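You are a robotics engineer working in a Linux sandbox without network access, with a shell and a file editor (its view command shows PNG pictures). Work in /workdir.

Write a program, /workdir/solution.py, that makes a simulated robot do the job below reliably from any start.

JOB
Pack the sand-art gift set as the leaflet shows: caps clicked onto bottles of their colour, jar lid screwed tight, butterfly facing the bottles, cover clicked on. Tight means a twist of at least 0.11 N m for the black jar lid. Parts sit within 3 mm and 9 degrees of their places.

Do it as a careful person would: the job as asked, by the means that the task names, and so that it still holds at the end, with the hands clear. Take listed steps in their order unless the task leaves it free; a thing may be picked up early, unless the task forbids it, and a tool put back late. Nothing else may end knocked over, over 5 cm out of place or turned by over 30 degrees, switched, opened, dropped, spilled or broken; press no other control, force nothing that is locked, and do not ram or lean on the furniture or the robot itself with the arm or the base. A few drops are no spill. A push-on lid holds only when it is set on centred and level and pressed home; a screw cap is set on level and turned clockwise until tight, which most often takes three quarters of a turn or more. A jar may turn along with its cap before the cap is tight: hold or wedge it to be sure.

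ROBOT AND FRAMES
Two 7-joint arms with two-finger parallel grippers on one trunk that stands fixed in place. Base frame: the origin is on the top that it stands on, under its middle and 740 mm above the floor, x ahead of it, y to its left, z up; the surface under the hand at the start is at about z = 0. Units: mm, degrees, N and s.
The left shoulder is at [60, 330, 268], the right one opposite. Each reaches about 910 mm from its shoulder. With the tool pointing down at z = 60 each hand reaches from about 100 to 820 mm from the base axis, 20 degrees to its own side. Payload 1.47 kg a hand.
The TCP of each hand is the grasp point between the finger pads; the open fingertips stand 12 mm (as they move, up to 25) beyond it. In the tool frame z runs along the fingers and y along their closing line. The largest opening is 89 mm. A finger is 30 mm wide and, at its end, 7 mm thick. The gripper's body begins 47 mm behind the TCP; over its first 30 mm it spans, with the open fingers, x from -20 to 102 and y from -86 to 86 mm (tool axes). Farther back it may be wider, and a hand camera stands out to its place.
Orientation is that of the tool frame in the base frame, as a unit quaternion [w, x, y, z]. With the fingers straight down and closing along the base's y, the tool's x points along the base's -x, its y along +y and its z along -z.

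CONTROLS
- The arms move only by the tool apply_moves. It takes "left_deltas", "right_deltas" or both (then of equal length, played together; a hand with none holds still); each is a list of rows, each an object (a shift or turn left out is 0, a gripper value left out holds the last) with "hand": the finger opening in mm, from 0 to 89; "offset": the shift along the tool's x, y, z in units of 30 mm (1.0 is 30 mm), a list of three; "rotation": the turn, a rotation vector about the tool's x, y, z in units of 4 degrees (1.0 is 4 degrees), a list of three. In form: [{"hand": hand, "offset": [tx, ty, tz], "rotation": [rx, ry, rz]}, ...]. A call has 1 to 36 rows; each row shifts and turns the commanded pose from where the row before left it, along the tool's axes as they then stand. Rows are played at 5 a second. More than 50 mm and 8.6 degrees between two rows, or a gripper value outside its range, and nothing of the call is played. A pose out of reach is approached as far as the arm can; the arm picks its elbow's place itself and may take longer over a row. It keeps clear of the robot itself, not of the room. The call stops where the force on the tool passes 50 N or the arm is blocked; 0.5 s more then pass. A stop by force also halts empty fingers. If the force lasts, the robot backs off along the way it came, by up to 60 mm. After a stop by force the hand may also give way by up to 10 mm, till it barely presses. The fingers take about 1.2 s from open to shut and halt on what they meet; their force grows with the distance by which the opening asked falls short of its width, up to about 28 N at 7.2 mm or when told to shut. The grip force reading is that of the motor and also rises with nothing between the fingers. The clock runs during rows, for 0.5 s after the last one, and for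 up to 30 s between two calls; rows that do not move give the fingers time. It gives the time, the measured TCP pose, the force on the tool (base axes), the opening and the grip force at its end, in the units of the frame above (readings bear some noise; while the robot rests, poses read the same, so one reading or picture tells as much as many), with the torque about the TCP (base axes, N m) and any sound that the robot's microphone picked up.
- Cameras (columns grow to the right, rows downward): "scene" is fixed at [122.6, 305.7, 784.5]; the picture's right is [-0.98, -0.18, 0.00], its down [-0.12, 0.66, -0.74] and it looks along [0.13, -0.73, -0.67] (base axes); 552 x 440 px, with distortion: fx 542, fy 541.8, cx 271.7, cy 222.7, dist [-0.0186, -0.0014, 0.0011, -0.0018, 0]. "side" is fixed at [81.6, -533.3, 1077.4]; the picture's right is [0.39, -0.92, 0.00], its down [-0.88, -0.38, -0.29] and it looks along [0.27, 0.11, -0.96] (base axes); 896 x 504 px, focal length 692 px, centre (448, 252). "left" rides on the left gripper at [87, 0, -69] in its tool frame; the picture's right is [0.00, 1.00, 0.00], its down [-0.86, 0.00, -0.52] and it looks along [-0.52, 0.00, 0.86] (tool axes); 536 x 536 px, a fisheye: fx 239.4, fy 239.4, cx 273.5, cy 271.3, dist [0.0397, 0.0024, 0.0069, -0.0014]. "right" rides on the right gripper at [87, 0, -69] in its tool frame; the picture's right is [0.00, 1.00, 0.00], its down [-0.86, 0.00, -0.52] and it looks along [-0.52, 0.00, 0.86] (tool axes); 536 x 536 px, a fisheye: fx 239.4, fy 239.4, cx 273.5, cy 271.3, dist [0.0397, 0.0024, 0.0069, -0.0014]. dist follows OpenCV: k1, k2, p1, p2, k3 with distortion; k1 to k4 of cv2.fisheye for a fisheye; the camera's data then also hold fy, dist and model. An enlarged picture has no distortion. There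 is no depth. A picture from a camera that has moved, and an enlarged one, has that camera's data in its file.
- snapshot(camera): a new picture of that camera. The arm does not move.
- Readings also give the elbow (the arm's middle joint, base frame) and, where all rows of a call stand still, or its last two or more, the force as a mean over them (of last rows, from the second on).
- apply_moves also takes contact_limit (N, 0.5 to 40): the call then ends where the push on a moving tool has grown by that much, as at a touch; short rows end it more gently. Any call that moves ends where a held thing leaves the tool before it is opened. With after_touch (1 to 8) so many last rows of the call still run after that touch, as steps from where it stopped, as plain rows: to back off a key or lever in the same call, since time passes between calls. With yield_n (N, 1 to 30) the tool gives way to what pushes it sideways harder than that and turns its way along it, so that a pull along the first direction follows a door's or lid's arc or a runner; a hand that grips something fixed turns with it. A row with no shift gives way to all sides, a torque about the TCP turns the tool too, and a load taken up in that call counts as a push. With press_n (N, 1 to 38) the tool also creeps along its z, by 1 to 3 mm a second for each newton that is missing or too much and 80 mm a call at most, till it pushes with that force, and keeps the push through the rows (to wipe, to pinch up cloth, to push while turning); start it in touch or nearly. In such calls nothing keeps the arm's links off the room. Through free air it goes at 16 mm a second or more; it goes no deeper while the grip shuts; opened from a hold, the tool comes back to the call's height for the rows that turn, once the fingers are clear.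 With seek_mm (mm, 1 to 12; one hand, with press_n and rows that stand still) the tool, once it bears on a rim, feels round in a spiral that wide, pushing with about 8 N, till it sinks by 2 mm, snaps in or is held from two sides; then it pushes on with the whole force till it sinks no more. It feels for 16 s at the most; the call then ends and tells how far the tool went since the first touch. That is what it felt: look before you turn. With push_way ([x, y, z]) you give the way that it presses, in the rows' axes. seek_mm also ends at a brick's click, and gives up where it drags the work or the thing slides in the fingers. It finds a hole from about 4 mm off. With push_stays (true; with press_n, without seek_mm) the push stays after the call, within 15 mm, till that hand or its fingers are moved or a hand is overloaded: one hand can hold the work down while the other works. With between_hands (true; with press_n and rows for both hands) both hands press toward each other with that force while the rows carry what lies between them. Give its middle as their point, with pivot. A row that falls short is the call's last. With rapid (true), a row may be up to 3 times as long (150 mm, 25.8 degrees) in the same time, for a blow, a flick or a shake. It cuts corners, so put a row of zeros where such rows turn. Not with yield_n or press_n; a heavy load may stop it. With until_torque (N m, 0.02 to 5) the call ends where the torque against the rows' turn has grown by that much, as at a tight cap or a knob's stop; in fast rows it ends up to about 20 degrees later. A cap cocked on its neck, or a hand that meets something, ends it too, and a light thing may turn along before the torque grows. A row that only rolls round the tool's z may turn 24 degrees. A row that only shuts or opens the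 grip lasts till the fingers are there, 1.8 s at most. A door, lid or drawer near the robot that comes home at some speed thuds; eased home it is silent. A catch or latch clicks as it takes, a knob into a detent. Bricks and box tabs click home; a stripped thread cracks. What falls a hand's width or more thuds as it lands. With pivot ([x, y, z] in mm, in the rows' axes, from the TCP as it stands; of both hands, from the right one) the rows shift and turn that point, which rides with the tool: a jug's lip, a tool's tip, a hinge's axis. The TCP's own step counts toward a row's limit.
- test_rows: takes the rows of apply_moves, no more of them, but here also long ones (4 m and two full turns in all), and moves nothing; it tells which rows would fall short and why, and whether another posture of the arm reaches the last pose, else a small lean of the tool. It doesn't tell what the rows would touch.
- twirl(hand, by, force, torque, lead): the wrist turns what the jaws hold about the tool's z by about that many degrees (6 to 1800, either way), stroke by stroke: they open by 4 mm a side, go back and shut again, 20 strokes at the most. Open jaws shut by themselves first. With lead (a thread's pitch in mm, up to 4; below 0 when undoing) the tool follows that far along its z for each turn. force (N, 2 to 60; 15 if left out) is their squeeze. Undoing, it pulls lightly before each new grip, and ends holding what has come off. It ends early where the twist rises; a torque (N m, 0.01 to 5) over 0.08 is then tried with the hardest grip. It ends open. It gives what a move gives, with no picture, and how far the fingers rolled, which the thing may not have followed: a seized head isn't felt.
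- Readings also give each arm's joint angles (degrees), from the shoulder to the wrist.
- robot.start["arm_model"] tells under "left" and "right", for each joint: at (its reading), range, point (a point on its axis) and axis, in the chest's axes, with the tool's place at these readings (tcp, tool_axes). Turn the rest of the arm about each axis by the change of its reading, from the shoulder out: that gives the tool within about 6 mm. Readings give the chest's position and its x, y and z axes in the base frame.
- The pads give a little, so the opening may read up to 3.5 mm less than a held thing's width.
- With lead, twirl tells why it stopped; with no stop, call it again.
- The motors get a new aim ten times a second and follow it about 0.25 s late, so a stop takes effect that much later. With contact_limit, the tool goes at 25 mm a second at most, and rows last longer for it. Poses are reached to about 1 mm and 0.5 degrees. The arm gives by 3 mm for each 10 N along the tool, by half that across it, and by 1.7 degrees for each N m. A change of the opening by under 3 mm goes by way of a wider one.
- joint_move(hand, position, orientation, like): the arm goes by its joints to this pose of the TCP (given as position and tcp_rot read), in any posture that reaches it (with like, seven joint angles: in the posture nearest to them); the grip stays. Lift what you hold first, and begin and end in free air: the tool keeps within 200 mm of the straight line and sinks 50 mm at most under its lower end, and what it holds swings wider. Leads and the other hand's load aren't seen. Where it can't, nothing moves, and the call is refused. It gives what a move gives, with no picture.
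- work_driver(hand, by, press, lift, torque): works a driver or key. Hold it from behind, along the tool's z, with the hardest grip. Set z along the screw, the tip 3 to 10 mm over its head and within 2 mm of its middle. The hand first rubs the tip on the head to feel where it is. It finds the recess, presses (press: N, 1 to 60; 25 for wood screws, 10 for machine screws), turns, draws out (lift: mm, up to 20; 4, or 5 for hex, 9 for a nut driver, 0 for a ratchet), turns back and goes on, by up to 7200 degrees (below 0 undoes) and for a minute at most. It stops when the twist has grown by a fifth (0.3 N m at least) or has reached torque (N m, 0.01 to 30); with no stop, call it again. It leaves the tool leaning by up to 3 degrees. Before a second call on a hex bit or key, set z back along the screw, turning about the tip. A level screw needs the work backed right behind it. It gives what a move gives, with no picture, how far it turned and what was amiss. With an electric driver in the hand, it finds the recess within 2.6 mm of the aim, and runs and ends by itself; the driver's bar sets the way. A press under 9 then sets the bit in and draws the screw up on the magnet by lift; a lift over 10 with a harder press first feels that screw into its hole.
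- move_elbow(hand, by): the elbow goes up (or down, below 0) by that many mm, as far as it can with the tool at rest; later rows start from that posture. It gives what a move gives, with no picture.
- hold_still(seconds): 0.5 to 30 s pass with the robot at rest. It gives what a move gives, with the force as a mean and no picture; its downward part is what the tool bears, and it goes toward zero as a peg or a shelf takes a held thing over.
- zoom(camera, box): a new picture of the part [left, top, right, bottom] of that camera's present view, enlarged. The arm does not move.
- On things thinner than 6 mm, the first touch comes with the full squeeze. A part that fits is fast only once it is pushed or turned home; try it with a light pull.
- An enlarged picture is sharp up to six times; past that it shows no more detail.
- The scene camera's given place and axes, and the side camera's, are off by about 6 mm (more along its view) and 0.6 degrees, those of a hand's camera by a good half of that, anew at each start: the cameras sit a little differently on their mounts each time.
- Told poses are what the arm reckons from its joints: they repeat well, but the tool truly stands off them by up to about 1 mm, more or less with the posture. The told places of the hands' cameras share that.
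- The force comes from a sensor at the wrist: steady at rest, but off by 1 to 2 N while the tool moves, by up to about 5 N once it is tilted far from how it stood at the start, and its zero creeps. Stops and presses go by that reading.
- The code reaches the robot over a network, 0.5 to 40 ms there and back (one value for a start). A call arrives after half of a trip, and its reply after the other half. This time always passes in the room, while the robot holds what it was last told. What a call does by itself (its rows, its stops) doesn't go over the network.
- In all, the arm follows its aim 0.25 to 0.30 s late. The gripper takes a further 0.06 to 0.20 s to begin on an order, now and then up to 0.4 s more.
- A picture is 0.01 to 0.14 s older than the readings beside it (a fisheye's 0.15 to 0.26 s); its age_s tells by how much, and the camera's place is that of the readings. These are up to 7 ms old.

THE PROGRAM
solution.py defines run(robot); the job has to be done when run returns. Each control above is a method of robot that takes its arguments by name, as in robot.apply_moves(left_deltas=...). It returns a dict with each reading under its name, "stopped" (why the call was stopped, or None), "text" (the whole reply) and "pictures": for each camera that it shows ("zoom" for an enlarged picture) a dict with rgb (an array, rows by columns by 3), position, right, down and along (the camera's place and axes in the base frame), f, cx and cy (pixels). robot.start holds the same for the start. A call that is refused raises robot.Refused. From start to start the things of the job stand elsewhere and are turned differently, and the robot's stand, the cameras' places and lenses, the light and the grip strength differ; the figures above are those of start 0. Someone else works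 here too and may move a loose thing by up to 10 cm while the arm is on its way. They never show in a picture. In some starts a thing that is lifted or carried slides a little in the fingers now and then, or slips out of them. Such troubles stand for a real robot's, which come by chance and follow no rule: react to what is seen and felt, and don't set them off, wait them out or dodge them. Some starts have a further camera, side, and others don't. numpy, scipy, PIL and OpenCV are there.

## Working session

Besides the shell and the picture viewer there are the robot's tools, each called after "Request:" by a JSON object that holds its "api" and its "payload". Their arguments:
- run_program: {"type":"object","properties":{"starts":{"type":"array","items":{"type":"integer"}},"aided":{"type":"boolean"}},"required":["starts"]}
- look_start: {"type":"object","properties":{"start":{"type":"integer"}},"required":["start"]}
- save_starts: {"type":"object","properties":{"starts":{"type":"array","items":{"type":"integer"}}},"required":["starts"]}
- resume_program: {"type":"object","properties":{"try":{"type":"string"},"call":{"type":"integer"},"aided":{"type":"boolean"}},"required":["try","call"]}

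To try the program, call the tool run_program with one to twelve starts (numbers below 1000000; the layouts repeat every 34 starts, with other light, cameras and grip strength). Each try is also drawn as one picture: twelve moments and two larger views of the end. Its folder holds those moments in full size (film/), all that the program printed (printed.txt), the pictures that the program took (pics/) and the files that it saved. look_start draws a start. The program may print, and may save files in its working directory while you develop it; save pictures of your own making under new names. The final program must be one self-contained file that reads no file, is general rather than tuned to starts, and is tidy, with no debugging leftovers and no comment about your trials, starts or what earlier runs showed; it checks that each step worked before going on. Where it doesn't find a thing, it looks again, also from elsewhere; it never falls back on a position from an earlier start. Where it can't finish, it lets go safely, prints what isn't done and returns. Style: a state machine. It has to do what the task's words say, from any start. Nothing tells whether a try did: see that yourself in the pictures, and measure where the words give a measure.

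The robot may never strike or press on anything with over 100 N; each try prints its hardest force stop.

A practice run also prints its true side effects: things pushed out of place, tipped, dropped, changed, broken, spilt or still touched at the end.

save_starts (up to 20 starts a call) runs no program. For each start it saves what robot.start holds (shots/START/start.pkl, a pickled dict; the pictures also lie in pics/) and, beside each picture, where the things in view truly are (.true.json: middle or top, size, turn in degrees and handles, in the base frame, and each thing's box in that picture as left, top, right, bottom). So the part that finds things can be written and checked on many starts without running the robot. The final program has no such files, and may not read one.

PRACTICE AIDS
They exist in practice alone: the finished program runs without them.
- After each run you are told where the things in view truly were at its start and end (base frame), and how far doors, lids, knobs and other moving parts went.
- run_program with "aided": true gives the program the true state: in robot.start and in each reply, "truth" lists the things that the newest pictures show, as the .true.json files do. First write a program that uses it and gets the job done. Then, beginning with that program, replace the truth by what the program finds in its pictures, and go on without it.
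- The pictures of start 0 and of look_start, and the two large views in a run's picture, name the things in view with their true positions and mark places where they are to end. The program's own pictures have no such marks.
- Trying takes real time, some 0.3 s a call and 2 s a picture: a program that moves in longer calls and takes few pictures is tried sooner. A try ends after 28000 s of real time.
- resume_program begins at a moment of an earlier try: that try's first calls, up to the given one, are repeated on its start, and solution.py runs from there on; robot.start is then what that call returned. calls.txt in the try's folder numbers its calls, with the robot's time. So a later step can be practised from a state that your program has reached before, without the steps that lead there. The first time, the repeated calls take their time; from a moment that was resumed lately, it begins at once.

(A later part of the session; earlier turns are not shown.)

Request:
{"api": "run_program", "payload": {"starts": [232,257,260,269,242,239,258,259,261,262,263,267], "aided": true}}

```text
start 232: the program ran to its end; ended at 1176 s after 908 calls; force stops 0; side effects: none; picture: runs/038_start232/film.png
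truly, at the start (base frame, mm): red sand bottle middle [313.0, -450.0, 39.0], turned -85.0 degrees; yellow sand bottle middle [163.0, -339.0, 14.0], turned 90.0 degrees; green sand bottle middle [426.0, -523.0, 39.0], turned 105.0 degrees; blue sand bottle middle [488.0, -509.0, 39.0], turned 132.0 degrees; pink sand bottle middle [540.0, -469.0, 27.0], turned 132.0 degrees; glitter jar middle [316.0, -396.0, 33.0], turned 77.0 degrees; orange funnel middle [293.0, -292.0, 34.0], turned -3.0 degrees; stick tube middle [306.0, 0.0, 46.0], turned 163.0 degrees; teal brush middle [271.0, -225.0, 47.0], turned -90.0 degrees; butterfly card pack middle [271.0, 45.0, 51.0], turned -90.0 degrees; red nozzle cap middle [467.0, -431.0, 25.0], turned -130.0 degrees; yellow nozzle cap middle [186.0, -58.0, 11.0], turned -92.0 degrees; green nozzle cap middle [387.0, -368.0, 25.0], turned -64.0 degrees; blue nozzle cap middle [168.0, -265.0, 9.0], turned 103.0 degrees; pink nozzle cap middle [162.0, -391.0, 13.0], turned -98.0 degrees; black jar lid middle [383.0, -446.0, 18.0], turned 64.0 degrees
truly, at the end (base frame, mm): red sand bottle middle [437.0, -136.0, 45.0], turned -84.0 degrees; yellow sand bottle middle [437.0, -175.0, 45.0], turned -118.0 degrees; green sand bottle middle [437.0, -212.0, 45.0], turned -50.0 degrees; blue sand bottle middle [437.0, -250.0, 45.0], turned 148.0 degrees; pink sand bottle middle [437.0, -288.0, 45.0], turned -141.0 degrees; glitter jar middle [377.0, -142.0, 39.0], turned 98.0 degrees; orange funnel middle [376.0, -203.0, 42.0], turned 32.0 degrees; stick tube middle [377.0, -251.0, 52.0], turned -100.0 degrees; teal brush middle [376.0, -291.0, 53.0], turned -38.0 degrees; butterfly card pack middle [473.0, -213.0, 57.0], turned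 -90.0 degrees; red nozzle cap middle [437.0, -136.0, 75.0], turned 1.0 degrees; yellow nozzle cap middle [437.0, -175.0, 75.0], turned 10.0 degrees; green nozzle cap middle [437.0, -212.0, 75.0], turned 23.0 degrees; blue nozzle cap middle [437.0, -250.0, 75.0], turned 114.0 degrees; pink nozzle cap middle [437.0, -288.0, 75.0], turned 29.0 degrees; black jar lid middle [377.0, -142.0, 58.0], turned -70.0 degrees
The yellow bottle has slid in the fingers.
SET_DOWN, yellow bottle: something is in the way
CARRY, yellow bottle: the arm was stopped on its way
The blue cap has slid in the fingers.
The gift set is packed.

start 257: the program ran to its end; ended at 1088 s after 876 calls; force stops 0; side effects: none; picture: runs/038_start257/film.png
truly, at the start (base frame, mm): red sand bottle middle [228.0, -355.0, 39.0], turned 134.0 degrees; yellow sand bottle middle [551.0, -482.0, 27.0], turned 11.0 degrees; green sand bottle middle [225.0, -531.0, 39.0], turned -14.0 degrees; blue sand bottle middle [176.0, -328.0, 27.0], turned 178.0 degrees; pink sand bottle middle [274.0, -451.0, 39.0], turned 89.0 degrees; glitter jar middle [218.0, -440.0, 33.0], turned 33.0 degrees; orange funnel middle [172.0, 33.0, 14.0], turned 71.0 degrees; stick tube middle [302.0, -192.0, 46.0], turned 165.0 degrees; teal brush middle [271.0, -225.0, 47.0], turned -90.0 degrees; butterfly card pack middle [271.0, 45.0, 51.0], turned -90.0 degrees; red nozzle cap middle [307.0, -259.0, 25.0], turned -118.0 degrees; yellow nozzle cap middle [539.0, -437.0, 13.0], turned -37.0 degrees; green nozzle cap middle [233.0, -169.0, 25.0], turned -127.0 degrees; blue nozzle cap middle [249.0, -299.0, 25.0], turned -141.0 degrees; pink nozzle cap middle [406.0, -426.0, 25.0], turned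 -26.0 degrees; black jar lid middle [130.0, -232.0, 6.0], turned -162.0 degrees
truly, at the end (base frame, mm): red sand bottle middle [437.0, -138.0, 45.0], turned 80.0 degrees; yellow sand bottle middle [437.0, -176.0, 45.0], turned -25.0 degrees; green sand bottle middle [437.0, -212.0, 45.0], turned 170.0 degrees; blue sand bottle middle [436.0, -252.0, 45.0], turned 132.0 degrees; pink sand bottle middle [437.0, -290.0, 45.0], turned 179.0 degrees; glitter jar middle [378.0, -142.0, 39.0], turned 142.0 degrees; orange funnel middle [376.0, -203.0, 42.0], turned 62.0 degrees; stick tube middle [377.0, -252.0, 52.0], turned -140.0 degrees; teal brush middle [376.0, -291.0, 53.0], turned -51.0 degrees; butterfly card pack middle [473.0, -214.0, 57.0], turned -90.0 degrees; red nozzle cap middle [437.0, -138.0, 75.0], turned -176.0 degrees; yellow nozzle cap middle [437.0, -176.0, 75.0], turned 48.0 degrees; green nozzle cap middle [437.0, -212.0, 75.0], turned -53.0 degrees; blue nozzle cap middle [436.0, -252.0, 75.0], turned -61.0 degrees; pink nozzle cap middle [437.0, -290.0, 75.0], turned 65.0 degrees; black jar lid middle [378.0, -142.0, 58.0], turned -45.0 degrees
APPROACH, blue bottle: no longer there
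TAKE, yellow cap: the fingers met something on their way down
APPROACH, lid: the arm does not get there
The gift set is packed.

start 260: the program ran to its end; ended at 1005 s after 792 calls; force stops 0; side effects: none; picture: runs/038_start260/film.png
truly, at the start (base frame, mm): red sand bottle middle [179.0, -388.0, 14.0], turned 90.0 degrees; yellow sand bottle middle [375.0, -546.0, 39.0], turned 23.0 degrees; green sand bottle middle [312.0, -555.0, 39.0], turned -88.0 degrees; blue sand bottle middle [229.0, -301.0, 39.0], turned 94.0 degrees; pink sand bottle middle [305.0, -629.0, 39.0], turned -130.0 degrees; glitter jar middle [177.0, -459.0, 21.0], turned 126.0 degrees; orange funnel middle [197.0, -80.0, 22.0], turned -41.0 degrees; stick tube middle [217.0, -580.0, 46.0], turned 102.0 degrees; teal brush middle [271.0, -325.0, 47.0], turned -90.0 degrees; butterfly card pack middle [271.0, -55.0, 51.0], turned -90.0 degrees; red nozzle cap middle [179.0, -529.0, 13.0], turned -38.0 degrees; yellow nozzle cap middle [529.0, -543.0, 13.0], turned -36.0 degrees; green nozzle cap middle [425.0, -503.0, 25.0], turned -152.0 degrees; blue nozzle cap middle [225.0, -207.0, 25.0], turned 128.0 degrees; pink nozzle cap middle [300.0, -412.0, 25.0], turned -29.0 degrees; black jar lid middle [74.0, -572.0, 6.0], turned 56.0 degrees
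truly, at the end (base frame, mm): red sand bottle middle [438.0, -237.0, 45.0], turned 78.0 degrees; yellow sand bottle middle [437.0, -274.0, 45.0], turned 121.0 degrees; green sand bottle middle [436.0, -313.0, 45.0], turned -129.0 degrees; blue sand bottle middle [437.0, -351.0, 45.0], turned 10.0 degrees; pink sand bottle middle [437.0, -389.0, 45.0], turned 95.0 degrees; glitter jar middle [378.0, -242.0, 39.0], turned 97.0 degrees; orange funnel middle [377.0, -304.0, 42.0], turned -29.0 degrees; stick tube middle [377.0, -350.0, 52.0], turned -4.0 degrees; teal brush middle [377.0, -392.0, 53.0], turned -155.0 degrees; butterfly card pack middle [474.0, -314.0, 57.0], turned -90.0 degrees; red nozzle cap middle [438.0, -237.0, 75.0], turned -61.0 degrees; yellow nozzle cap middle [437.0, -274.0, 75.0], turned -123.0 degrees; green nozzle cap middle [436.0, -313.0, 75.0], turned 137.0 degrees; blue nozzle cap middle [437.0, -351.0, 75.0], turned 10.0 degrees; pink nozzle cap middle [437.0, -389.0, 75.0], turned -93.0 degrees; black jar lid middle [378.0, -242.0, 58.0], turned -131.0 degrees
INSPECT, lid: not where it was seen
The gift set is packed.

start 269: the program ran to its end; ended at 921 s after 732 calls; force stops 0; side effects: none; picture: runs/038_start269/film.png
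truly, at the start (base frame, mm): red sand bottle middle [543.0, -594.0, 27.0], turned -45.0 degrees; yellow sand bottle middle [215.0, -633.0, 39.0], turned -117.0 degrees; green sand bottle middle [216.0, -460.0, 39.0], turned 142.0 degrees; blue sand bottle middle [497.0, -526.0, 39.0], turned -24.0 degrees; pink sand bottle middle [219.0, -561.0, 39.0], turned -67.0 degrees; glitter jar middle [413.0, -470.0, 33.0], turned 64.0 degrees; orange funnel middle [173.0, -155.0, 14.0], turned 95.0 degrees; stick tube middle [163.0, -412.0, 34.0], turned 151.0 degrees; teal brush middle [271.0, -325.0, 47.0], turned -90.0 degrees; butterfly card pack middle [271.0, -55.0, 51.0], turned -90.0 degrees; red nozzle cap middle [321.0, -624.0, 25.0], turned 102.0 degrees; yellow nozzle cap middle [191.0, -325.0, 13.0], turned 35.0 degrees; green nozzle cap middle [316.0, -580.0, 25.0], turned 74.0 degrees; blue nozzle cap middle [210.0, -385.0, 25.0], turned 179.0 degrees; pink nozzle cap middle [290.0, -385.0, 25.0], turned 95.0 degrees; black jar lid middle [383.0, -593.0, 18.0], turned 16.0 degrees
truly, at the end (base frame, mm): red sand bottle middle [438.0, -238.0, 45.0], turned -58.0 degrees; yellow sand bottle middle [437.0, -275.0, 45.0], turned 72.0 degrees; green sand bottle middle [437.0, -314.0, 45.0], turned -96.0 degrees; blue sand bottle middle [437.0, -351.0, 45.0], turned 75.0 degrees; pink sand bottle middle [437.0, -390.0, 45.0], turned -120.0 degrees; glitter jar middle [378.0, -243.0, 39.0], turned 54.0 degrees; orange funnel middle [376.0, -303.0, 42.0], turned 116.0 degrees; stick tube middle [377.0, -351.0, 52.0], turned -97.0 degrees; teal brush middle [376.0, -391.0, 53.0], turned -149.0 degrees; butterfly card pack middle [474.0, -313.0, 57.0],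 turned -90.0 degrees; red nozzle cap middle [438.0, -238.0, 75.0], turned -47.0 degrees; yellow nozzle cap middle [437.0, -275.0, 75.0], turned 141.0 degrees; green nozzle cap middle [437.0, -314.0, 75.0], turned -41.0 degrees; blue nozzle cap middle [437.0, -351.0, 75.0], turned -69.0 degrees; pink nozzle cap middle [437.0, -390.0, 75.0], turned 39.0 degrees; black jar lid middle [378.0, -243.0, 58.0], turned 66.0 degrees
The gift set is packed.

start 242: the program ran to its end; ended at 1294 s after 950 calls; force stops 0; side effects: none; picture: runs/038_start242/film.png
truly, at the start (base frame, mm): red sand bottle middle [324.0, -500.0, 39.0], turned 83.0 degrees; yellow sand bottle middle [156.0, -468.0, 14.0], turned 83.0 degrees; green sand bottle middle [172.0, -304.0, 14.0], turned 96.0 degrees; blue sand bottle middle [295.0, -372.0, 39.0], turned 17.0 degrees; pink sand bottle middle [424.0, -346.0, 39.0], turned 1.0 degrees; glitter jar middle [537.0, -467.0, 21.0], turned -135.0 degrees; orange funnel middle [225.0, -141.0, 34.0], turned 2.0 degrees; stick tube middle [176.0, -236.0, 34.0], turned 120.0 degrees; teal brush middle [271.0, -225.0, 47.0], turned -90.0 degrees; butterfly card pack middle [271.0, 45.0, 51.0], turned -90.0 degrees; red nozzle cap middle [532.0, -526.0, 17.0], turned 78.0 degrees; yellow nozzle cap middle [407.0, -443.0, 25.0], turned 44.0 degrees; green nozzle cap middle [286.0, -293.0, 25.0], turned -170.0 degrees; blue nozzle cap middle [218.0, -374.0, 25.0], turned -113.0 degrees; pink nozzle cap middle [358.0, -409.0, 25.0], turned 151.0 degrees; black jar lid middle [273.0, -435.0, 18.0], turned -109.0 degrees
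truly, at the end (base frame, mm): red sand bottle middle [437.0, -138.0, 45.0], turned 14.0 degrees; yellow sand bottle middle [437.0, -176.0, 45.0], turned -50.0 degrees; green sand bottle middle [437.0, -214.0, 45.0], turned 50.0 degrees; blue sand bottle middle [436.0, -251.0, 45.0], turned 87.0 degrees; pink sand bottle middle [437.0, -290.0, 45.0], turned 149.0 degrees; glitter jar middle [376.0, -143.0, 39.0], turned -16.0 degrees; orange funnel middle [376.0, -204.0, 42.0], turned 15.0 degrees; stick tube middle [376.0, -252.0, 52.0], turned 158.0 degrees; teal brush middle [375.0, -291.0, 53.0], turned -26.0 degrees; butterfly card pack middle [472.0, -213.0, 57.0], turned -90.0 degrees; red nozzle cap middle [437.0, -138.0, 75.0], turned 103.0 degrees; yellow nozzle cap middle [437.0, -176.0, 75.0], turned -150.0 degrees; green nozzle cap middle [437.0, -214.0, 75.0], turned -72.0 degrees; blue nozzle cap middle [436.0, -251.0, 75.0], turned -9.0 degrees; pink nozzle cap middle [437.0, -290.0, 75.0], turned -121.0 degrees; black jar lid middle [376.0, -143.0, 58.0], turned -170.0 degrees
CARRY, green bottle: the arm was stopped on its way
CARRY, green bottle: the arm was stopped on its way
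CARRY, green bottle: the arm was stopped on its way
CARRY, green bottle: the arm was stopped on its way
CARRY, green bottle: the arm was stopped on its way
CARRY, yellow cap: it does not show between the fingers
The funnel has slid in the fingers.
The gift set is packed.

start 239: the program ran to its end; ended at 862 s after 727 calls; force stops 0; side effects: none; picture: runs/038_start239/film.png
truly, at the start (base frame, mm): red sand bottle middle [468.0, -605.0, 39.0], turned 17.0 degrees; yellow sand bottle middle [217.0, -522.0, 39.0], turned -50.0 degrees; green sand bottle middle [225.0, -296.0, 39.0], turned -34.0 degrees; blue sand bottle middle [186.0, -422.0, 27.0], turned -47.0 degrees; pink sand bottle middle [243.0, -583.0, 39.0], turned -108.0 degrees; glitter jar middle [418.0, -527.0, 33.0], turned -172.0 degrees; orange funnel middle [190.0, -35.0, 22.0], turned -135.0 degrees; stick tube middle [213.0, -194.0, 46.0], turned -107.0 degrees; teal brush middle [271.0, -325.0, 47.0], turned -90.0 degrees; butterfly card pack middle [271.0, -55.0, 51.0], turned -90.0 degrees; red nozzle cap middle [291.0, -389.0, 25.0], turned 10.0 degrees; yellow nozzle cap middle [497.0, -490.0, 25.0], turned -178.0 degrees; green nozzle cap middle [168.0, -501.0, 13.0], turned -87.0 degrees; blue nozzle cap middle [284.0, -503.0, 25.0], turned -54.0 degrees; pink nozzle cap middle [177.0, -622.0, 13.0], turned 24.0 degrees; black jar lid middle [153.0, -249.0, 6.0], turned -46.0 degrees
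truly, at the end (base frame, mm): red sand bottle middle [437.0, -238.0, 45.0], turned 29.0 degrees; yellow sand bottle middle [437.0, -275.0, 45.0], turned 78.0 degrees; green sand bottle middle [437.0, -313.0, 45.0], turned 41.0 degrees; blue sand bottle middle [436.0, -351.0, 45.0], turned 51.0 degrees; pink sand bottle middle [437.0, -389.0, 45.0], turned -71.0 degrees; glitter jar middle [377.0, -242.0, 39.0], turned 142.0 degrees; orange funnel middle [377.0, -302.0, 42.0], turned -121.0 degrees; stick tube middle [376.0, -352.0, 52.0], turned -55.0 degrees; teal brush middle [376.0, -391.0, 53.0], turned -148.0 degrees; butterfly card pack middle [473.0, -314.0, 57.0], turned -90.0 degrees; red nozzle cap middle [437.0, -238.0, 75.0], turned 104.0 degrees; yellow nozzle cap middle [437.0, -275.0, 75.0], turned -72.0 degrees; green nozzle cap middle [437.0, -313.0, 75.0], turned 55.0 degrees; blue nozzle cap middle [436.0, -351.0, 75.0], turned 49.0 degrees; pink nozzle cap middle [437.0, -389.0, 75.0], turned 27.0 degrees; black jar lid middle [377.0, -242.0, 58.0], turned -11.0 degrees
The pink bottle has slid in the fingers.
The gift set is packed.

start 258: the program ran to its end; ended at 1018 s after 804 calls; force stops 0; side effects: none; picture: runs/038_start258/film.png
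truly, at the start (base frame, mm): red sand bottle middle [333.0, -510.0, 39.0], turned -145.0 degrees; yellow sand bottle middle [550.0, -581.0, 27.0], turned -176.0 degrees; green sand bottle middle [300.0, -582.0, 39.0], turned 43.0 degrees; blue sand bottle middle [235.0, -443.0, 39.0], turned -52.0 degrees; pink sand bottle middle [161.0, -447.0, 27.0], turned 133.0 degrees; glitter jar middle [371.0, -612.0, 33.0], turned -54.0 degrees; orange funnel middle [188.0, -327.0, 22.0], turned 51.0 degrees; stick tube middle [374.0, -465.0, 46.0], turned 151.0 degrees; teal brush middle [271.0, -325.0, 47.0], turned -90.0 degrees; butterfly card pack middle [271.0, -55.0, 51.0], turned -90.0 degrees; red nozzle cap middle [227.0, -539.0, 25.0], turned -46.0 degrees; yellow nozzle cap middle [265.0, -371.0, 25.0], turned 64.0 degrees; green nozzle cap middle [512.0, -595.0, 25.0], turned -179.0 degrees; blue nozzle cap middle [170.0, -162.0, 13.0], turned -3.0 degrees; pink nozzle cap middle [171.0, -570.0, 13.0], turned -107.0 degrees; black jar lid middle [66.0, -519.0, 6.0], turned 3.0 degrees
truly, at the end (base frame, mm): red sand bottle middle [437.0, -238.0, 45.0], turned -119.0 degrees; yellow sand bottle middle [437.0, -274.0, 45.0], turned 36.0 degrees; green sand bottle middle [437.0, -313.0, 45.0], turned -56.0 degrees; blue sand bottle middle [437.0, -351.0, 45.0], turned 54.0 degrees; pink sand bottle middle [437.0, -390.0, 45.0], turned -104.0 degrees; glitter jar middle [377.0, -242.0, 39.0], turned 121.0 degrees; orange funnel middle [376.0, -302.0, 42.0], turned -25.0 degrees; stick tube middle [377.0, -351.0, 52.0], turned 134.0 degrees; teal brush middle [376.0, -390.0, 53.0], turned -146.0 degrees; butterfly card pack middle [473.0, -312.0, 57.0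], turned -90.0 degrees; red nozzle cap middle [437.0, -238.0, 75.0], turned 69.0 degrees; yellow nozzle cap middle [437.0, -274.0, 75.0], turned -163.0 degrees; green nozzle cap middle [437.0, -313.0, 75.0], turned 15.0 degrees; blue nozzle cap middle [437.0, -351.0, 75.0], turned -147.0 degrees; pink nozzle cap middle [437.0, -390.0, 75.0], turned -151.0 degrees; black jar lid middle [377.0, -242.0, 58.0], turned 122.0 degrees
The gift set is packed.

start 259: the program ran to its end; ended at 922 s after 731 calls; force stops 0; side effects: none; picture: runs/038_start259/film.png
truly, at the start (base frame, mm): red sand bottle middle [217.0, -473.0, 39.0], turned 13.0 degrees; yellow sand bottle middle [280.0, -659.0, 39.0], turned 88.0 degrees; green sand bottle middle [423.0, -617.0, 39.0], turned -91.0 degrees; blue sand bottle middle [170.0, -514.0, 27.0], turned -169.0 degrees; pink sand bottle middle [183.0, -599.0, 27.0], turned 178.0 degrees; glitter jar middle [567.0, -695.0, 21.0], turned 27.0 degrees; orange funnel middle [220.0, -314.0, 34.0], turned 21.0 degrees; stick tube middle [283.0, -474.0, 46.0], turned -163.0 degrees; teal brush middle [271.0, -425.0, 47.0], turned -90.0 degrees; butterfly card pack middle [271.0, -155.0, 51.0], turned -90.0 degrees; red nozzle cap middle [395.0, -698.0, 25.0], turned -143.0 degrees; yellow nozzle cap middle [237.0, -529.0, 25.0], turned -48.0 degrees; green nozzle cap middle [422.0, -567.0, 25.0], turned 166.0 degrees; blue nozzle cap middle [234.0, -422.0, 25.0], turned -177.0 degrees; pink nozzle cap middle [173.0, -688.0, 13.0], turned -14.0 degrees; black jar lid middle [313.0, -576.0, 18.0], turned 8.0 degrees
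truly, at the end (base frame, mm): red sand bottle middle [437.0, -337.0, 45.0], turned 101.0 degrees; yellow sand bottle middle [438.0, -376.0, 45.0], turned 22.0 degrees; green sand bottle middle [438.0, -412.0, 45.0], turned -123.0 degrees; blue sand bottle middle [437.0, -452.0, 45.0], turned -54.0 degrees; pink sand bottle middle [438.0, -490.0, 45.0], turned 168.0 degrees; glitter jar middle [378.0, -342.0, 39.0], turned 164.0 degrees; orange funnel middle [378.0, -403.0, 42.0], turned -57.0 degrees; stick tube middle [377.0, -450.0, 52.0], turned 145.0 degrees; teal brush middle [377.0, -490.0, 53.0], turned -136.0 degrees; butterfly card pack middle [474.0, -414.0, 57.0], turned -90.0 degrees; red nozzle cap middle [437.0, -337.0, 75.0], turned 86.0 degrees; yellow nozzle cap middle [438.0, -376.0, 75.0], turned -61.0 degrees; green nozzle cap middle [438.0, -412.0, 75.0], turned 147.0 degrees; blue nozzle cap middle [437.0, -452.0, 75.0], turned -48.0 degrees; pink nozzle cap middle [438.0, -490.0, 75.0], turned 4.0 degrees; black jar lid middle [378.0, -342.0, 58.0], turned 151.0 degrees
The gift set is packed.

start 261: the program ran to its end; ended at 996 s after 786 calls; force stops 0; side effects: none; picture: runs/038_start261/film.png
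truly, at the start (base frame, mm): red sand bottle middle [425.0, -583.0, 39.0], turned 39.0 degrees; yellow sand bottle middle [347.0, -691.0, 39.0], turned -69.0 degrees; green sand bottle middle [489.0, -567.0, 39.0], turned -154.0 degrees; blue sand bottle middle [571.0, -652.0, 27.0], turned -115.0 degrees; pink sand bottle middle [216.0, -641.0, 39.0], turned 40.0 degrees; glitter jar middle [484.0, -645.0, 33.0], turned 158.0 degrees; orange funnel middle [193.0, -300.0, 22.0], turned 9.0 degrees; stick tube middle [163.0, -483.0, 34.0], turned -124.0 degrees; teal brush middle [271.0, -425.0, 47.0], turned -90.0 degrees; butterfly card pack middle [271.0, -155.0, 51.0], turned -90.0 degrees; red nozzle cap middle [541.0, -702.0, 13.0], turned -35.0 degrees; yellow nozzle cap middle [185.0, -586.0, 13.0], turned 93.0 degrees; green nozzle cap middle [221.0, -513.0, 25.0], turned -24.0 degrees; blue nozzle cap middle [173.0, -378.0, 13.0], turned -63.0 degrees; pink nozzle cap middle [277.0, -596.0, 25.0], turned 155.0 degrees; black jar lid middle [102.0, -669.0, 6.0], turned -176.0 degrees
truly, at the end (base frame, mm): red sand bottle middle [436.0, -337.0, 45.0], turned 60.0 degrees; yellow sand bottle middle [437.0, -375.0, 45.0], turned 149.0 degrees; green sand bottle middle [436.0, -413.0, 45.0], turned -175.0 degrees; blue sand bottle middle [437.0, -452.0, 45.0], turned 73.0 degrees; pink sand bottle middle [437.0, -490.0, 45.0], turned 27.0 degrees; glitter jar middle [377.0, -343.0, 39.0], turned -155.0 degrees; orange funnel middle [377.0, -404.0, 42.0], turned -83.0 degrees; stick tube middle [376.0, -452.0, 52.0], turned -162.0 degrees; teal brush middle [377.0, -491.0, 53.0], turned -142.0 degrees; butterfly card pack middle [472.0, -413.0,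 57.0], turned -90.0 degrees; red nozzle cap middle [436.0, -337.0, 75.0], turned 164.0 degrees; yellow nozzle cap middle [437.0, -375.0, 75.0], turned 15.0 degrees; green nozzle cap middle [436.0, -413.0, 75.0], turned -63.0 degrees; blue nozzle cap middle [437.0, -452.0, 75.0], turned -93.0 degrees; pink nozzle cap middle [437.0, -490.0, 75.0], turned 87.0 degrees; black jar lid middle [377.0, -343.0, 58.0], turned 29.0 degrees
The gift set is packed.

start 262: the program ran to its end; ended at 1035 s after 810 calls; force stops 0; side effects: none; picture: runs/038_start262/film.png
truly, at the start (base frame, mm): red sand bottle middle [164.0, -468.0, 27.0], turned 123.0 degrees; yellow sand bottle middle [569.0, -515.0, 27.0], turned 152.0 degrees; green sand bottle middle [248.0, -549.0, 39.0], turned 164.0 degrees; blue sand bottle middle [370.0, -555.0, 39.0], turned -139.0 degrees; pink sand bottle middle [431.0, -559.0, 39.0], turned 86.0 degrees; glitter jar middle [497.0, -555.0, 33.0], turned -56.0 degrees; orange funnel middle [220.0, -130.0, 34.0], turned 111.0 degrees; stick tube middle [294.0, -399.0, 46.0], turned 68.0 degrees; teal brush middle [271.0, -275.0, 47.0], turned -90.0 degrees; butterfly card pack middle [271.0, -5.0, 51.0], turned -90.0 degrees; red nozzle cap middle [411.0, -497.0, 25.0], turned 43.0 degrees; yellow nozzle cap middle [215.0, -252.0, 25.0], turned -177.0 degrees; green nozzle cap middle [288.0, -442.0, 25.0], turned -81.0 degrees; blue nozzle cap middle [307.0, -229.0, 25.0], turned 108.0 degrees; pink nozzle cap middle [310.0, -543.0, 25.0], turned -85.0 degrees; black jar lid middle [146.0, -254.0, 6.0], turned -103.0 degrees
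truly, at the end (base frame, mm): red sand bottle middle [437.0, -187.0, 45.0], turned 142.0 degrees; yellow sand bottle middle [437.0, -226.0, 45.0], turned 120.0 degrees; green sand bottle middle [437.0, -263.0, 45.0], turned 176.0 degrees; blue sand bottle middle [437.0, -302.0, 45.0], turned 85.0 degrees; pink sand bottle middle [437.0, -341.0, 45.0], turned -62.0 degrees; glitter jar middle [377.0, -193.0, 39.0], turned 98.0 degrees; orange funnel middle [377.0, -253.0, 42.0], turned 97.0 degrees; stick tube middle [376.0, -302.0, 52.0], turned 158.0 degrees; teal brush middle [376.0, -341.0, 53.0], turned -154.0 degrees; butterfly card pack middle [473.0, -264.0, 57.0], turned -90.0 degrees; red nozzle cap middle [437.0, -187.0, 75.0], turned 149.0 degrees; yellow nozzle cap middle [437.0, -226.0, 75.0], turned 107.0 degrees; green nozzle cap middle [437.0, -263.0, 75.0], turned 61.0 degrees; blue nozzle cap middle [437.0, -302.0, 75.0], turned -164.0 degrees; pink nozzle cap middle [437.0, -341.0, 75.0], turned -77.0 degrees; black jar lid middle [377.0, -193.0, 58.0], turned -28.0 degrees
APPROACH, blue cap: no longer there
The gift set is packed.

start 263: the program ran to its end; ended at 976 s after 782 calls; force stops 0; side effects: none; picture: runs/038_start263/film.png
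truly, at the start (base frame, mm): red sand bottle middle [465.0, -653.0, 39.0], turned -122.0 degrees; yellow sand bottle middle [253.0, -673.0, 39.0], turned -109.0 degrees; green sand bottle middle [192.0, -363.0, 27.0], turned 169.0 degrees; blue sand bottle middle [535.0, -698.0, 27.0], turned -13.0 degrees; pink sand bottle middle [301.0, -612.0, 39.0], turned -100.0 degrees; glitter jar middle [479.0, -716.0, 33.0], turned -161.0 degrees; orange funnel middle [208.0, -176.0, 34.0], turned 43.0 degrees; stick tube middle [247.0, -519.0, 46.0], turned -116.0 degrees; teal brush middle [271.0, -425.0, 47.0], turned -90.0 degrees; butterfly card pack middle [271.0, -155.0, 51.0], turned -90.0 degrees; red nozzle cap middle [433.0, -582.0, 25.0], turned 60.0 degrees; yellow nozzle cap middle [208.0, -472.0, 25.0], turned -65.0 degrees; green nozzle cap middle [483.0, -575.0, 25.0], turned 164.0 degrees; blue nozzle cap middle [297.0, -563.0, 25.0], turned -116.0 degrees; pink nozzle cap middle [216.0, -411.0, 25.0], turned -173.0 degrees; black jar lid middle [131.0, -633.0, 6.0], turned 149.0 degrees
truly, at the end (base frame, mm): red sand bottle middle [436.0, -338.0, 45.0], turned -122.0 degrees; yellow sand bottle middle [436.0, -376.0, 45.0], turned -157.0 degrees; green sand bottle middle [437.0, -414.0, 45.0], turned -127.0 degrees; blue sand bottle middle [436.0, -451.0, 45.0], turned -18.0 degrees; pink sand bottle middle [437.0, -489.0, 45.0], turned -96.0 degrees; glitter jar middle [377.0, -342.0, 39.0], turned 28.0 degrees; orange funnel middle [376.0, -403.0, 42.0], turned -51.0 degrees; stick tube middle [376.0, -451.0, 52.0], turned -157.0 degrees; teal brush middle [377.0, -491.0, 53.0], turned -156.0 degrees; butterfly card pack middle [473.0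, -413.0, 57.0], turned -90.0 degrees; red nozzle cap middle [436.0, -338.0, 75.0], turned 25.0 degrees; yellow nozzle cap middle [436.0, -376.0, 75.0], turned -125.0 degrees; green nozzle cap middle [437.0, -414.0, 75.0], turned 94.0 degrees; blue nozzle cap middle [436.0, -451.0, 75.0], turned -151.0 degrees; pink nozzle cap middle [437.0, -489.0, 75.0], turned -85.0 degrees; black jar lid middle [377.0, -342.0, 58.0], turned -68.0 degrees
APPROACH, green cap: no longer there
The gift set is packed.

start 267: the program ran to its end; ended at 1058 s after 842 calls; force stops 0; side effects: none; picture: runs/038_start267/film.png
truly, at the start (base frame, mm): red sand bottle middle [220.0, -506.0, 39.0], turned -60.0 degrees; yellow sand bottle middle [278.0, -465.0, 39.0], turned 55.0 degrees; green sand bottle middle [164.0, -479.0, 27.0], turned -151.0 degrees; blue sand bottle middle [237.0, -290.0, 39.0], turned -140.0 degrees; pink sand bottle middle [457.0, -377.0, 39.0], turned 10.0 degrees; glitter jar middle [387.0, -478.0, 33.0], turned -119.0 degrees; orange funnel middle [207.0, -192.0, 34.0], turned -145.0 degrees; stick tube middle [312.0, 9.0, 46.0], turned 163.0 degrees; teal brush middle [271.0, -225.0, 47.0], turned -90.0 degrees; butterfly card pack middle [271.0, 45.0, 51.0], turned -90.0 degrees; red nozzle cap middle [567.0, -457.0, 13.0], turned -167.0 degrees; yellow nozzle cap middle [183.0, -353.0, 13.0], turned -121.0 degrees; green nozzle cap middle [192.0, -420.0, 13.0], turned -23.0 degrees; blue nozzle cap middle [446.0, -489.0, 25.0], turned 156.0 degrees; pink nozzle cap middle [302.0, -181.0, 25.0], turned 149.0 degrees; black jar lid middle [173.0, -294.0, 6.0], turned -41.0 degrees
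truly, at the end (base frame, mm): red sand bottle middle [436.0, -136.0, 45.0], turned -147.0 degrees; yellow sand bottle middle [437.0, -174.0, 45.0], turned 145.0 degrees; green sand bottle middle [437.0, -212.0, 45.0], turned -94.0 degrees; blue sand bottle middle [436.0, -250.0, 45.0], turned -57.0 degrees; pink sand bottle middle [436.0, -288.0, 45.0], turned 66.0 degrees; glitter jar middle [377.0, -142.0, 39.0], turned -126.0 degrees; orange funnel middle [376.0, -204.0, 42.0], turned -133.0 degrees; stick tube middle [376.0, -252.0, 52.0], turned -133.0 degrees; teal brush middle [376.0, -291.0, 53.0], turned -43.0 degrees; butterfly card pack middle [473.0, -213.0, 57.0], turned -90.0 degrees; red nozzle cap middle [436.0, -136.0, 75.0], turned -156.0 degrees; yellow nozzle cap middle [437.0, -174.0, 75.0], turned -18.0 degrees; green nozzle cap middle [437.0, -212.0, 75.0], turned 78.0 degrees; blue nozzle cap middle [436.0, -250.0, 75.0], turned -131.0 degrees; pink nozzle cap middle [436.0, -288.0, 75.0], turned 85.0 degrees; black jar lid middle [377.0, -142.0, 58.0], turned 119.0 degrees
APPROACH, blue cap: the jar is no longer there
APPROACH, lid: the arm does not get there
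The gift set is packed.
```

```bash
cd /workdir; for s in 232 242; do echo == $s; grep -n -B7 -A3 '>>> \(CARRY\|SET_DOWN\)' runs/038_start$s/log.txt | cut -c1-260 | head -90; done
```

```text
== 232
60-  grasp err[-0.4  0.1 -0.3] tilt 90/90 width=27.60 wanted=28 force=[-0.2  0.3 -0.3]
61-[115 p29 t184 cpu58] CARRY yellow bottle
62-  in hand err[1.8 2.9 8.3] tilt 90/123 unmoved=0.35 share=0.86 paint=0.82 x=[ -1.59   0.07   0.9   -0.   -10.56   0.01]
63->>> The yellow bottle has slid in the fingers.
64-[119 p30 t188 cpu59] CARRY yellow bottle
65-  in hand err[ 3.3  5.9 13.8] tilt 90/134 unmoved=0.96 share=0.97 paint=0.87 x=[-0.43  0.12  0.11  0.    2.14 -0.01]
66-[122 p31 t191 cpu59] SET_DOWN yellow bottle
67:>>> SET_DOWN, yellow bottle: something is in the way
68-[125 p31 t195 cpu59] RECOVER yellow bottle
69-[126 p31 t197 cpu60] CARRY yellow bottle
70-  in hand err[-5.1 -2.8 14. ] tilt 90/133 unmoved=0.95 share=0.97 paint=0.85 x=[-0.41  0.11  0.11  0.    2.01 -0.01]
--
82-[147 p36 t224 cpu71] APPROACH yellow bottle
83-  refit err[-0.6  0.7  0.1] tilt 90/90 edges=0.93 paint=0.70 shift=[-0.37  0.59  0.04]
84-  gone shares={'yellow cap': 0.89, 'blue cap': 0.84, 'funnel': 0.89, 'tube': 0.61, 'brush': 0.81, 'card': 0.87}
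85-[153 p38 t235 cpu72] TAKE yellow bottle
86-  grasp err[ 0.4 -0.3  0.1] tilt 90/90 width=28.10 wanted=28 force=[ 0.3 -0.6 -0.1]
87-[159 p38 t243 cpu72] CARRY yellow bottle
88-    !! joint_move stopped: stopped (right hand): the arm was blocked (forearm on something outside); the commanded pose is now the measured one
89:>>> CARRY, yellow bottle: the arm was stopped on its way
90-[160 p38 t245 cpu72] RECOVER yellow bottle
91-    !! apply_moves stopped: stopped in row 6 (right hand): the arm was blocked (forearm on something outside); the commanded pose is now the measured one
92-[161 p38 t248 cpu72] CARRY yellow bottle
== 242
115-[212 p48 t345 cpu104] APPROACH green bottle
116-  refit err[-1.  -0.6  0.4] tilt 90/90 edges=0.93 paint=0.89 shift=[-0.62  0.21 -0.05]
117-  gone shares={'green cap': 0.91, 'funnel': 0.73, 'tube': 0.74, 'brush': 0.74}
118-[218 p50 t356 cpu105] TAKE green bottle
119-  grasp err[-1.   0.4  0.4] tilt 90/90 width=27.40 wanted=28 force=[-0.5 -3.7  0.6]
120-[225 p50 t365 cpu105] CARRY green bottle
121-    !! joint_move stopped: stopped (right hand): the arm was blocked (upper arm on something outside); the commanded pose is now the measured one
122:>>> CARRY, green bottle: the arm was stopped on its way
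123-[227 p50 t369 cpu107] RECOVER green bottle
124-    !! apply_moves stopped: stopped in row 2 (right hand): the arm was blocked (upper arm on something outside); the commanded pose is now the measured one
125-[228 p50 t370 cpu107] CARRY green bottle
126-    !! joint_move stopped: stopped (right hand): the arm was blocked (upper arm on something outside); the commanded pose is now the measured one
127:>>> CARRY, green bottle: the arm was stopped on its way
128-[229 p50 t371 cpu107] RECOVER green bottle
129-    !! apply_moves stopped: stopped in row 2 (right hand): the arm was blocked (upper arm on something outside); the commanded pose is now the measured one
130-[230 p50 t372 cpu107] CARRY green bottle
131-    !! joint_move refused: it found no way there; nothing moved
132-    !! joint_move stopped: stopped (right hand): the arm was blocked; the commanded pose is now the measured one
133:>>> CARRY, green bottle: the arm was stopped on its way
134-[231 p50 t374 cpu108] RECOVER green bottle
135-    !! apply_moves stopped: stopped in row 2 (right hand): the arm was blocked (upper arm on something outside); the commanded pose is now the measured one
136-[232 p50 t374 cpu108] CARRY green bottle
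137-    !! joint_move stopped: stopped (right hand): the arm was blocked (upper arm on something outside); the commanded pose is now the measured one
138:>>> CARRY, green bottle: the arm was stopped on its way
139-[233 p50 t376 cpu108] RECOVER green bottle
140-    !! apply_moves stopped: stopped in row 2 (right hand): the arm was blocked (upper arm on something outside); the commanded pose is now the measured one
141-[234 p50 t377 cpu108] CARRY green bottle
142-    !! joint_move stopped: stopped (right hand): the arm was blocked (upper arm on something outside); the commanded pose is now the measured one
143:>>> CARRY, green bottle: the arm was stopped on its way
144-[235 p50 t378 cpu108] RECOVER green bottle
145-    !! apply_moves stopped: stopped in row 2 (right hand): the arm was blocked (upper arm on something outside); the commanded pose is now the measured one
146-[236 p50 t379 cpu108] CARRY green bottle
--
260-[437 p87 t629 cpu134] APPROACH yellow cap
261-  refit err[-0.6  0.5  0.2] tilt 0/0 edges=0.96 paint=0.89 shift=[-0.55  0.67  0.  ]
262-  gone shares={'green cap': 0.89, 'blue cap': 0.72, 'pink cap': 0.9, 'jar': 0.33, 'lid': 0.0}
263-[443 p89 t637 cpu134] TAKE yellow cap
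264-  grasp err[-0.6  0.5  0.2] tilt 0/2 width=22.00 wanted=22 force=[ 0.  -0.4  0.2]
265-[450 p89 t646 cpu134] CARRY yellow cap
266-  in hand err[  0.1   0.  -44.8] tilt 0/0 unmoved=0.28 share=0.33 paint=-0.80 x=[-0.16  0.01  0.89 -0.    1.02  0.  ]
267:>>> CARRY, yellow cap: it does not show between the fingers
268-[454 p90 t650 cpu134] RECOVER yellow cap
269-[455 p90 t653 cpu135] CARRY yellow cap
270-  in hand err[ -0.2  -0.  -45.4] tilt 0/0 unmoved=0.30 share=0.31 paint=-0.87 x=[  3.     0.34  -0.06   0.02 -37.18   0.01]
```

```bash
cd /workdir; cat src/50_room.py; sed -n 60,100p runs/038_start232/log.txt | cut -c1-240 | tail -32; sed -n 105,160p runs/038_start242/log.txt | cut -c1-220 | grep -v "^>>>\|!!"
```

```text
# ---------------------------------------------------------------- the work place, in the tray's frame

COLOURS = ["red", "yellow", "green", "blue", "pink"]
MAT_TOP, TRAY_TOP, WELL_FLOOR = 12.2, 34.0, 18.0
MAT = ((-209, -321, 0), (98, 361, MAT_TOP))
WELLS = {colour: (20, 76 - 38 * i, 14.7) for i, colour in enumerate(COLOURS)}
WELLS.update(jar=(-40, 70, 19.7), funnel=(-40, 10, 7.1), tube=(-40, -38, 9.7), brush=(-40, -78, 7.1))
DOTS = [(-3, WELLS[colour][1], 5) for colour in COLOURS]
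SLOT = ((49, -60), (63, 60))
RINGS = [(-145, -12.5, 13.5), (-145, 62.5, 17), (-145, 137.5, 15)]


class Room:
    """What stands fixed round the tray. The tray's frame lies under its middle, level with the table."""

    def __init__(self, tray):
        self.tray = tray
        self.table = Solid(tray, (-900, -1500, -300), (900, 1500, 0))
        self.mat = Solid(tray, *MAT)
        self.insert = Solid(tray, (-70, -100, 0), (70, 100, TRAY_TOP))
        self.brackets = Solid(tray, (-84, -114, 0), (84, 114, 24))
        self.rings = [Solid.cylinder(tray + tray.R @ (x, y, 0), r, 0, MAT_TOP + 17) for x, y, r in RINGS]
        self.holder = Solid(tray, (-159, 216, 0), (-131, 299, MAT_TOP + 20))
        self.leaflet = Solid(tray @ Pose((113, 0, 0), spin(1, 30)), (0, -196, 0), (70, 227, 320))
        self.bins = [Solid(tray, (-215, 388, 0), (-15, 700, 40)), Solid(tray, (-15, 455, 0), (200, 700, 40))]
        self.walls = [Solid(tray, (-900, -900, -300), (900, -337, 2000)),
                      Solid(tray, (330, -900, -300), (900, 1500, 2000))]
        self.work_area = Solid(tray, (-330, -340, 0), (200, 400, 120))
        self.grounds = [self.table, self.mat]
        self.supports = [*self.grounds, self.insert]
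        self.furniture = [self.insert, self.brackets, *self.rings, self.holder, self.leaflet,
                          *self.bins, *self.walls, *TRUNK]
        self.painted = ([("sticks", solid) for solid in (*self.rings, self.holder)]
                        + [(None, solid) for solid in (self.leaflet, *self.bins, *TRUNK)])

    def floor(self, points):
        """The height of the table, the mat or the tray under the points."""
        p = self.tray.local(points)[..., :2]
        on_mat, on_tray = np.all((p > MAT[0][:2]) & (p < MAT[1][:2]), -1), np.all(np.abs(p) < (70, 100), -1)
        return self.tray.p[2] + np.where(on_tray, TRAY_TOP, MAT_TOP * on_mat)


class TrayTop:
    """The holes and dots in the tray's top."""

    def edges(self, eye):
        circles = [circle((x, y, TRAY_TOP), r) for x, y, r in [*WELLS.values(), *DOTS]]
        return [np.vstack(part) for part in zip(*circles)]

    def picture(self, points):
        x, y = points[..., 0], points[..., 1]
        bright = (np.abs(x) < 70) & (np.abs(y) < 100)
        bright &= ~np.all((points[..., :2] > SLOT[0]) & (points[..., :2] < SLOT[1]), -1)
        for well in WELLS.values():
            bright &= np.hypot(x - well[0], y - well[1]) > well[2]
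        return cv2.GaussianBlur(bright.astype(np.float32), (0, 0), 1)


def level_grid(low, high, z, step):
    xs, ys = (np.arange(low[k], high[k] + step / 2, step) for k in (0, 1))
    return np.stack(np.broadcast_arrays(xs[:, None], ys, z), -1)


def spot_tray(view):
    """How well the tray's top matches in this view, and where."""
    grid, patch = level_grid((150, -700), (700, 200), TRAY_TOP, 2), level_grid((-76, -106), (76, 106), 0, 2)
    grey = np.log(view.colours(view.project(grid)).mean(-1) + 10)
    found = []
    for yaw in range(-12, 13, 4):
        match = cv2.matchTemplate(grey, TrayTop().picture(patch @ spin(2, yaw)), cv2.TM_CCOEFF_NORMED)
        i, j = np.unravel_index(np.argmax(match), match.shape)
        middle = grid[i + len(patch) // 2, j + patch.shape[1] // 2]
        found.append((match[i, j], Pose(middle * [1, 1, 0], spin(2, yaw))))
    return max(found, key=lambda pair: pair[0])


def calibrate(views, tray):
    """The camera's mounting error, the tray's place and the share of edges found, from views of the tray."""
    def shifted(x):
        return Pose(tray.p + x[6:9], spin(2, x[9]) @ tray.R)

    def place(x, view):
        return view.pose @ camera_on(view.tool, x[:6]).inverse() @ shifted(x)

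    x, share = fit_edges(views, TrayTop(), place, [5, 5, 8, 0.6, 0.6, 0.6, 20, 20, 0.15, 4], reach=10, rounds=7)
    return x[:6], shifted(x), share
[126 p31 t197 cpu60] CARRY yellow bottle
  in hand err[-5.1 -2.8 14. ] tilt 90/133 unmoved=0.95 share=0.97 paint=0.85 x=[-0.41  0.11  0.11  0.    2.01 -0.01]
[130 p32 t201 cpu60] SET_DOWN yellow bottle
[133 p32 t206 cpu60] RELEASE yellow bottle
[135 p32 t208 cpu60] CHOOSE yellow bottle
[135 p32 t208 cpu60] INSPECT yellow bottle
  inspect err[-0.2  0.1  0.1] tilt 90/90 edges=0.87 paint=0.95
  settled err[-0.2  0.1  0. ] tilt 90/90 
[141 p34 t213 cpu61] PLAN yellow bottle
  plan move=c205 h46 w28 p70 t25/70 r94/52 lift40/150 open38 stage0[-255.   75.    0.] doubtful=yellow cap
  inspect yellow cap err[ 0.2  0.3 -0. ] tilt 90/90 edges=0.88 paint=0.86
  settled yellow cap err[ 0.2  0.3 -0. ] tilt 90/90 
  plan move=c205 h46 w28 p70 t25/70 r94/52 lift40/150 open38 stage0[-255.   75.    0.] doubtful=None
[147 p36 t224 cpu71] APPROACH yellow bottle
  refit err[-0.6  0.7  0.1] tilt 90/90 edges=0.93 paint=0.70 shift=[-0.37  0.59  0.04]
  gone shares={'yellow cap': 0.89, 'blue cap': 0.84, 'funnel': 0.89, 'tube': 0.61, 'brush': 0.81, 'card': 0.87}
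[153 p38 t235 cpu72] TAKE yellow bottle
  grasp err[ 0.4 -0.3  0.1] tilt 90/90 width=28.10 wanted=28 force=[ 0.3 -0.6 -0.1]
[159 p38 t243 cpu72] CARRY yellow bottle
    !! joint_move stopped: stopped (right hand): the arm was blocked (forearm on something outside); the commanded pose is now the measured one
>>> CARRY, yellow bottle: the arm was stopped on its way
[160 p38 t245 cpu72] RECOVER yellow bottle
    !! apply_moves stopped: stopped in row 6 (right hand): the arm was blocked (forearm on something outside); the commanded pose is now the measured one
[161 p38 t248 cpu72] CARRY yellow bottle
  in hand err[0.1 0.6 1.4] tilt 0/1 unmoved=0.80 share=0.80 paint=0.32 x=[ 0.15  0.13 -0.2  -0.09  0.43  0.24]
[165 p39 t253 cpu72] SET_DOWN yellow bottle
[167 p39 t263 cpu72] RELEASE yellow bottle
[169 p39 t267 cpu72] CHOOSE yellow bottle
[169 p39 t267 cpu72] INSPECT yellow bottle
  inspect err[-0.2  0.5 -0.4] tilt 0/0 edges=0.80 paint=0.82
  settled err[-0.2  0.5 -0.4] tilt 0/0 
[176 p41 t275 cpu74] PLAN yellow bottle
[197 p45 t327 cpu100] CARRY green bottle
  in hand err[-0.6 -0.6  0.3] tilt 90/90 unmoved=0.95 share=0.95 paint=0.82 x=[-0.86 -0.19  0.11  0.    0.42 -0.01]
[201 p46 t330 cpu100] SET_DOWN green bottle
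[204 p46 t337 cpu100] RELEASE green bottle
[206 p46 t340 cpu100] CHOOSE green bottle
[206 p46 t340 cpu100] INSPECT green bottle
  inspect err[-0.3 -0.7  0.6] tilt 90/90 edges=0.85 paint=0.95
  settled err[-0.4 -0.8  0.4] tilt 90/90 
[212 p48 t345 cpu101] PLAN green bottle
  plan move=c169 h28 w28 p40 t50/40 r64/21 lift40/60 open38 seat doubtful=None
[212 p48 t345 cpu104] APPROACH green bottle
  refit err[-1.  -0.6  0.4] tilt 90/90 edges=0.93 paint=0.89 shift=[-0.62  0.21 -0.05]
  gone shares={'green cap': 0.91, 'funnel': 0.73, 'tube': 0.74, 'brush': 0.74}
[218 p50 t356 cpu105] TAKE green bottle
  grasp err[-1.   0.4  0.4] tilt 90/90 width=27.40 wanted=28 force=[-0.5 -3.7  0.6]
[225 p50 t365 cpu105] CARRY green bottle
[227 p50 t369 cpu107] RECOVER green bottle
[228 p50 t370 cpu107] CARRY green bottle
[229 p50 t371 cpu107] RECOVER green bottle
[230 p50 t372 cpu107] CARRY green bottle
[231 p50 t374 cpu108] RECOVER green bottle
[232 p50 t374 cpu108] CARRY green bottle
[233 p50 t376 cpu108] RECOVER green bottle
[234 p50 t377 cpu108] CARRY green bottle
[235 p50 t378 cpu108] RECOVER green bottle
[236 p50 t379 cpu108] CARRY green bottle
  in hand err[0.7 0.9 0.5] tilt 0/2 unmoved=0.93 share=0.97 paint=0.66 x=[ 2.63 -0.25 -1.18 -0.11  0.27 -0.1 ]
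[241 p51 t385 cpu109] SET_DOWN green bottle
[243 p51 t391 cpu109] RELEASE green bottle
[245 p51 t394 cpu109] CHOOSE green bottle
[245 p51 t394 cpu109] INSPECT green bottle
  inspect err[-0.8 -0.6 -0.2] tilt 0/0 edges=0.69 paint=0.82
  settled err[-0.8 -0.5 -0.2] tilt 0/0 
[252 p53 t401 cpu110] PLAN green bottle
  plan move=c41 h5 w28 p0 t0/0 r15/9 lift110/60 open38 seat doubtful=None
[252 p53 t401 cpu110] APPROACH green bottle
  refit err[-0.5 -1.2 -0.2] tilt 0/0 edges=0.87 paint=0.59 shift=[ 0.26 -0.64  0.01]
[257 p54 t408 cpu110] TAKE green bottle
  grasp err[ 0.5 -1.2 -0.2] tilt 0/0 width=28.10 wanted=28 force=[ 0.2 -0.2  0.2]
[264 p54 t421 cpu110] CARRY green bottle
```

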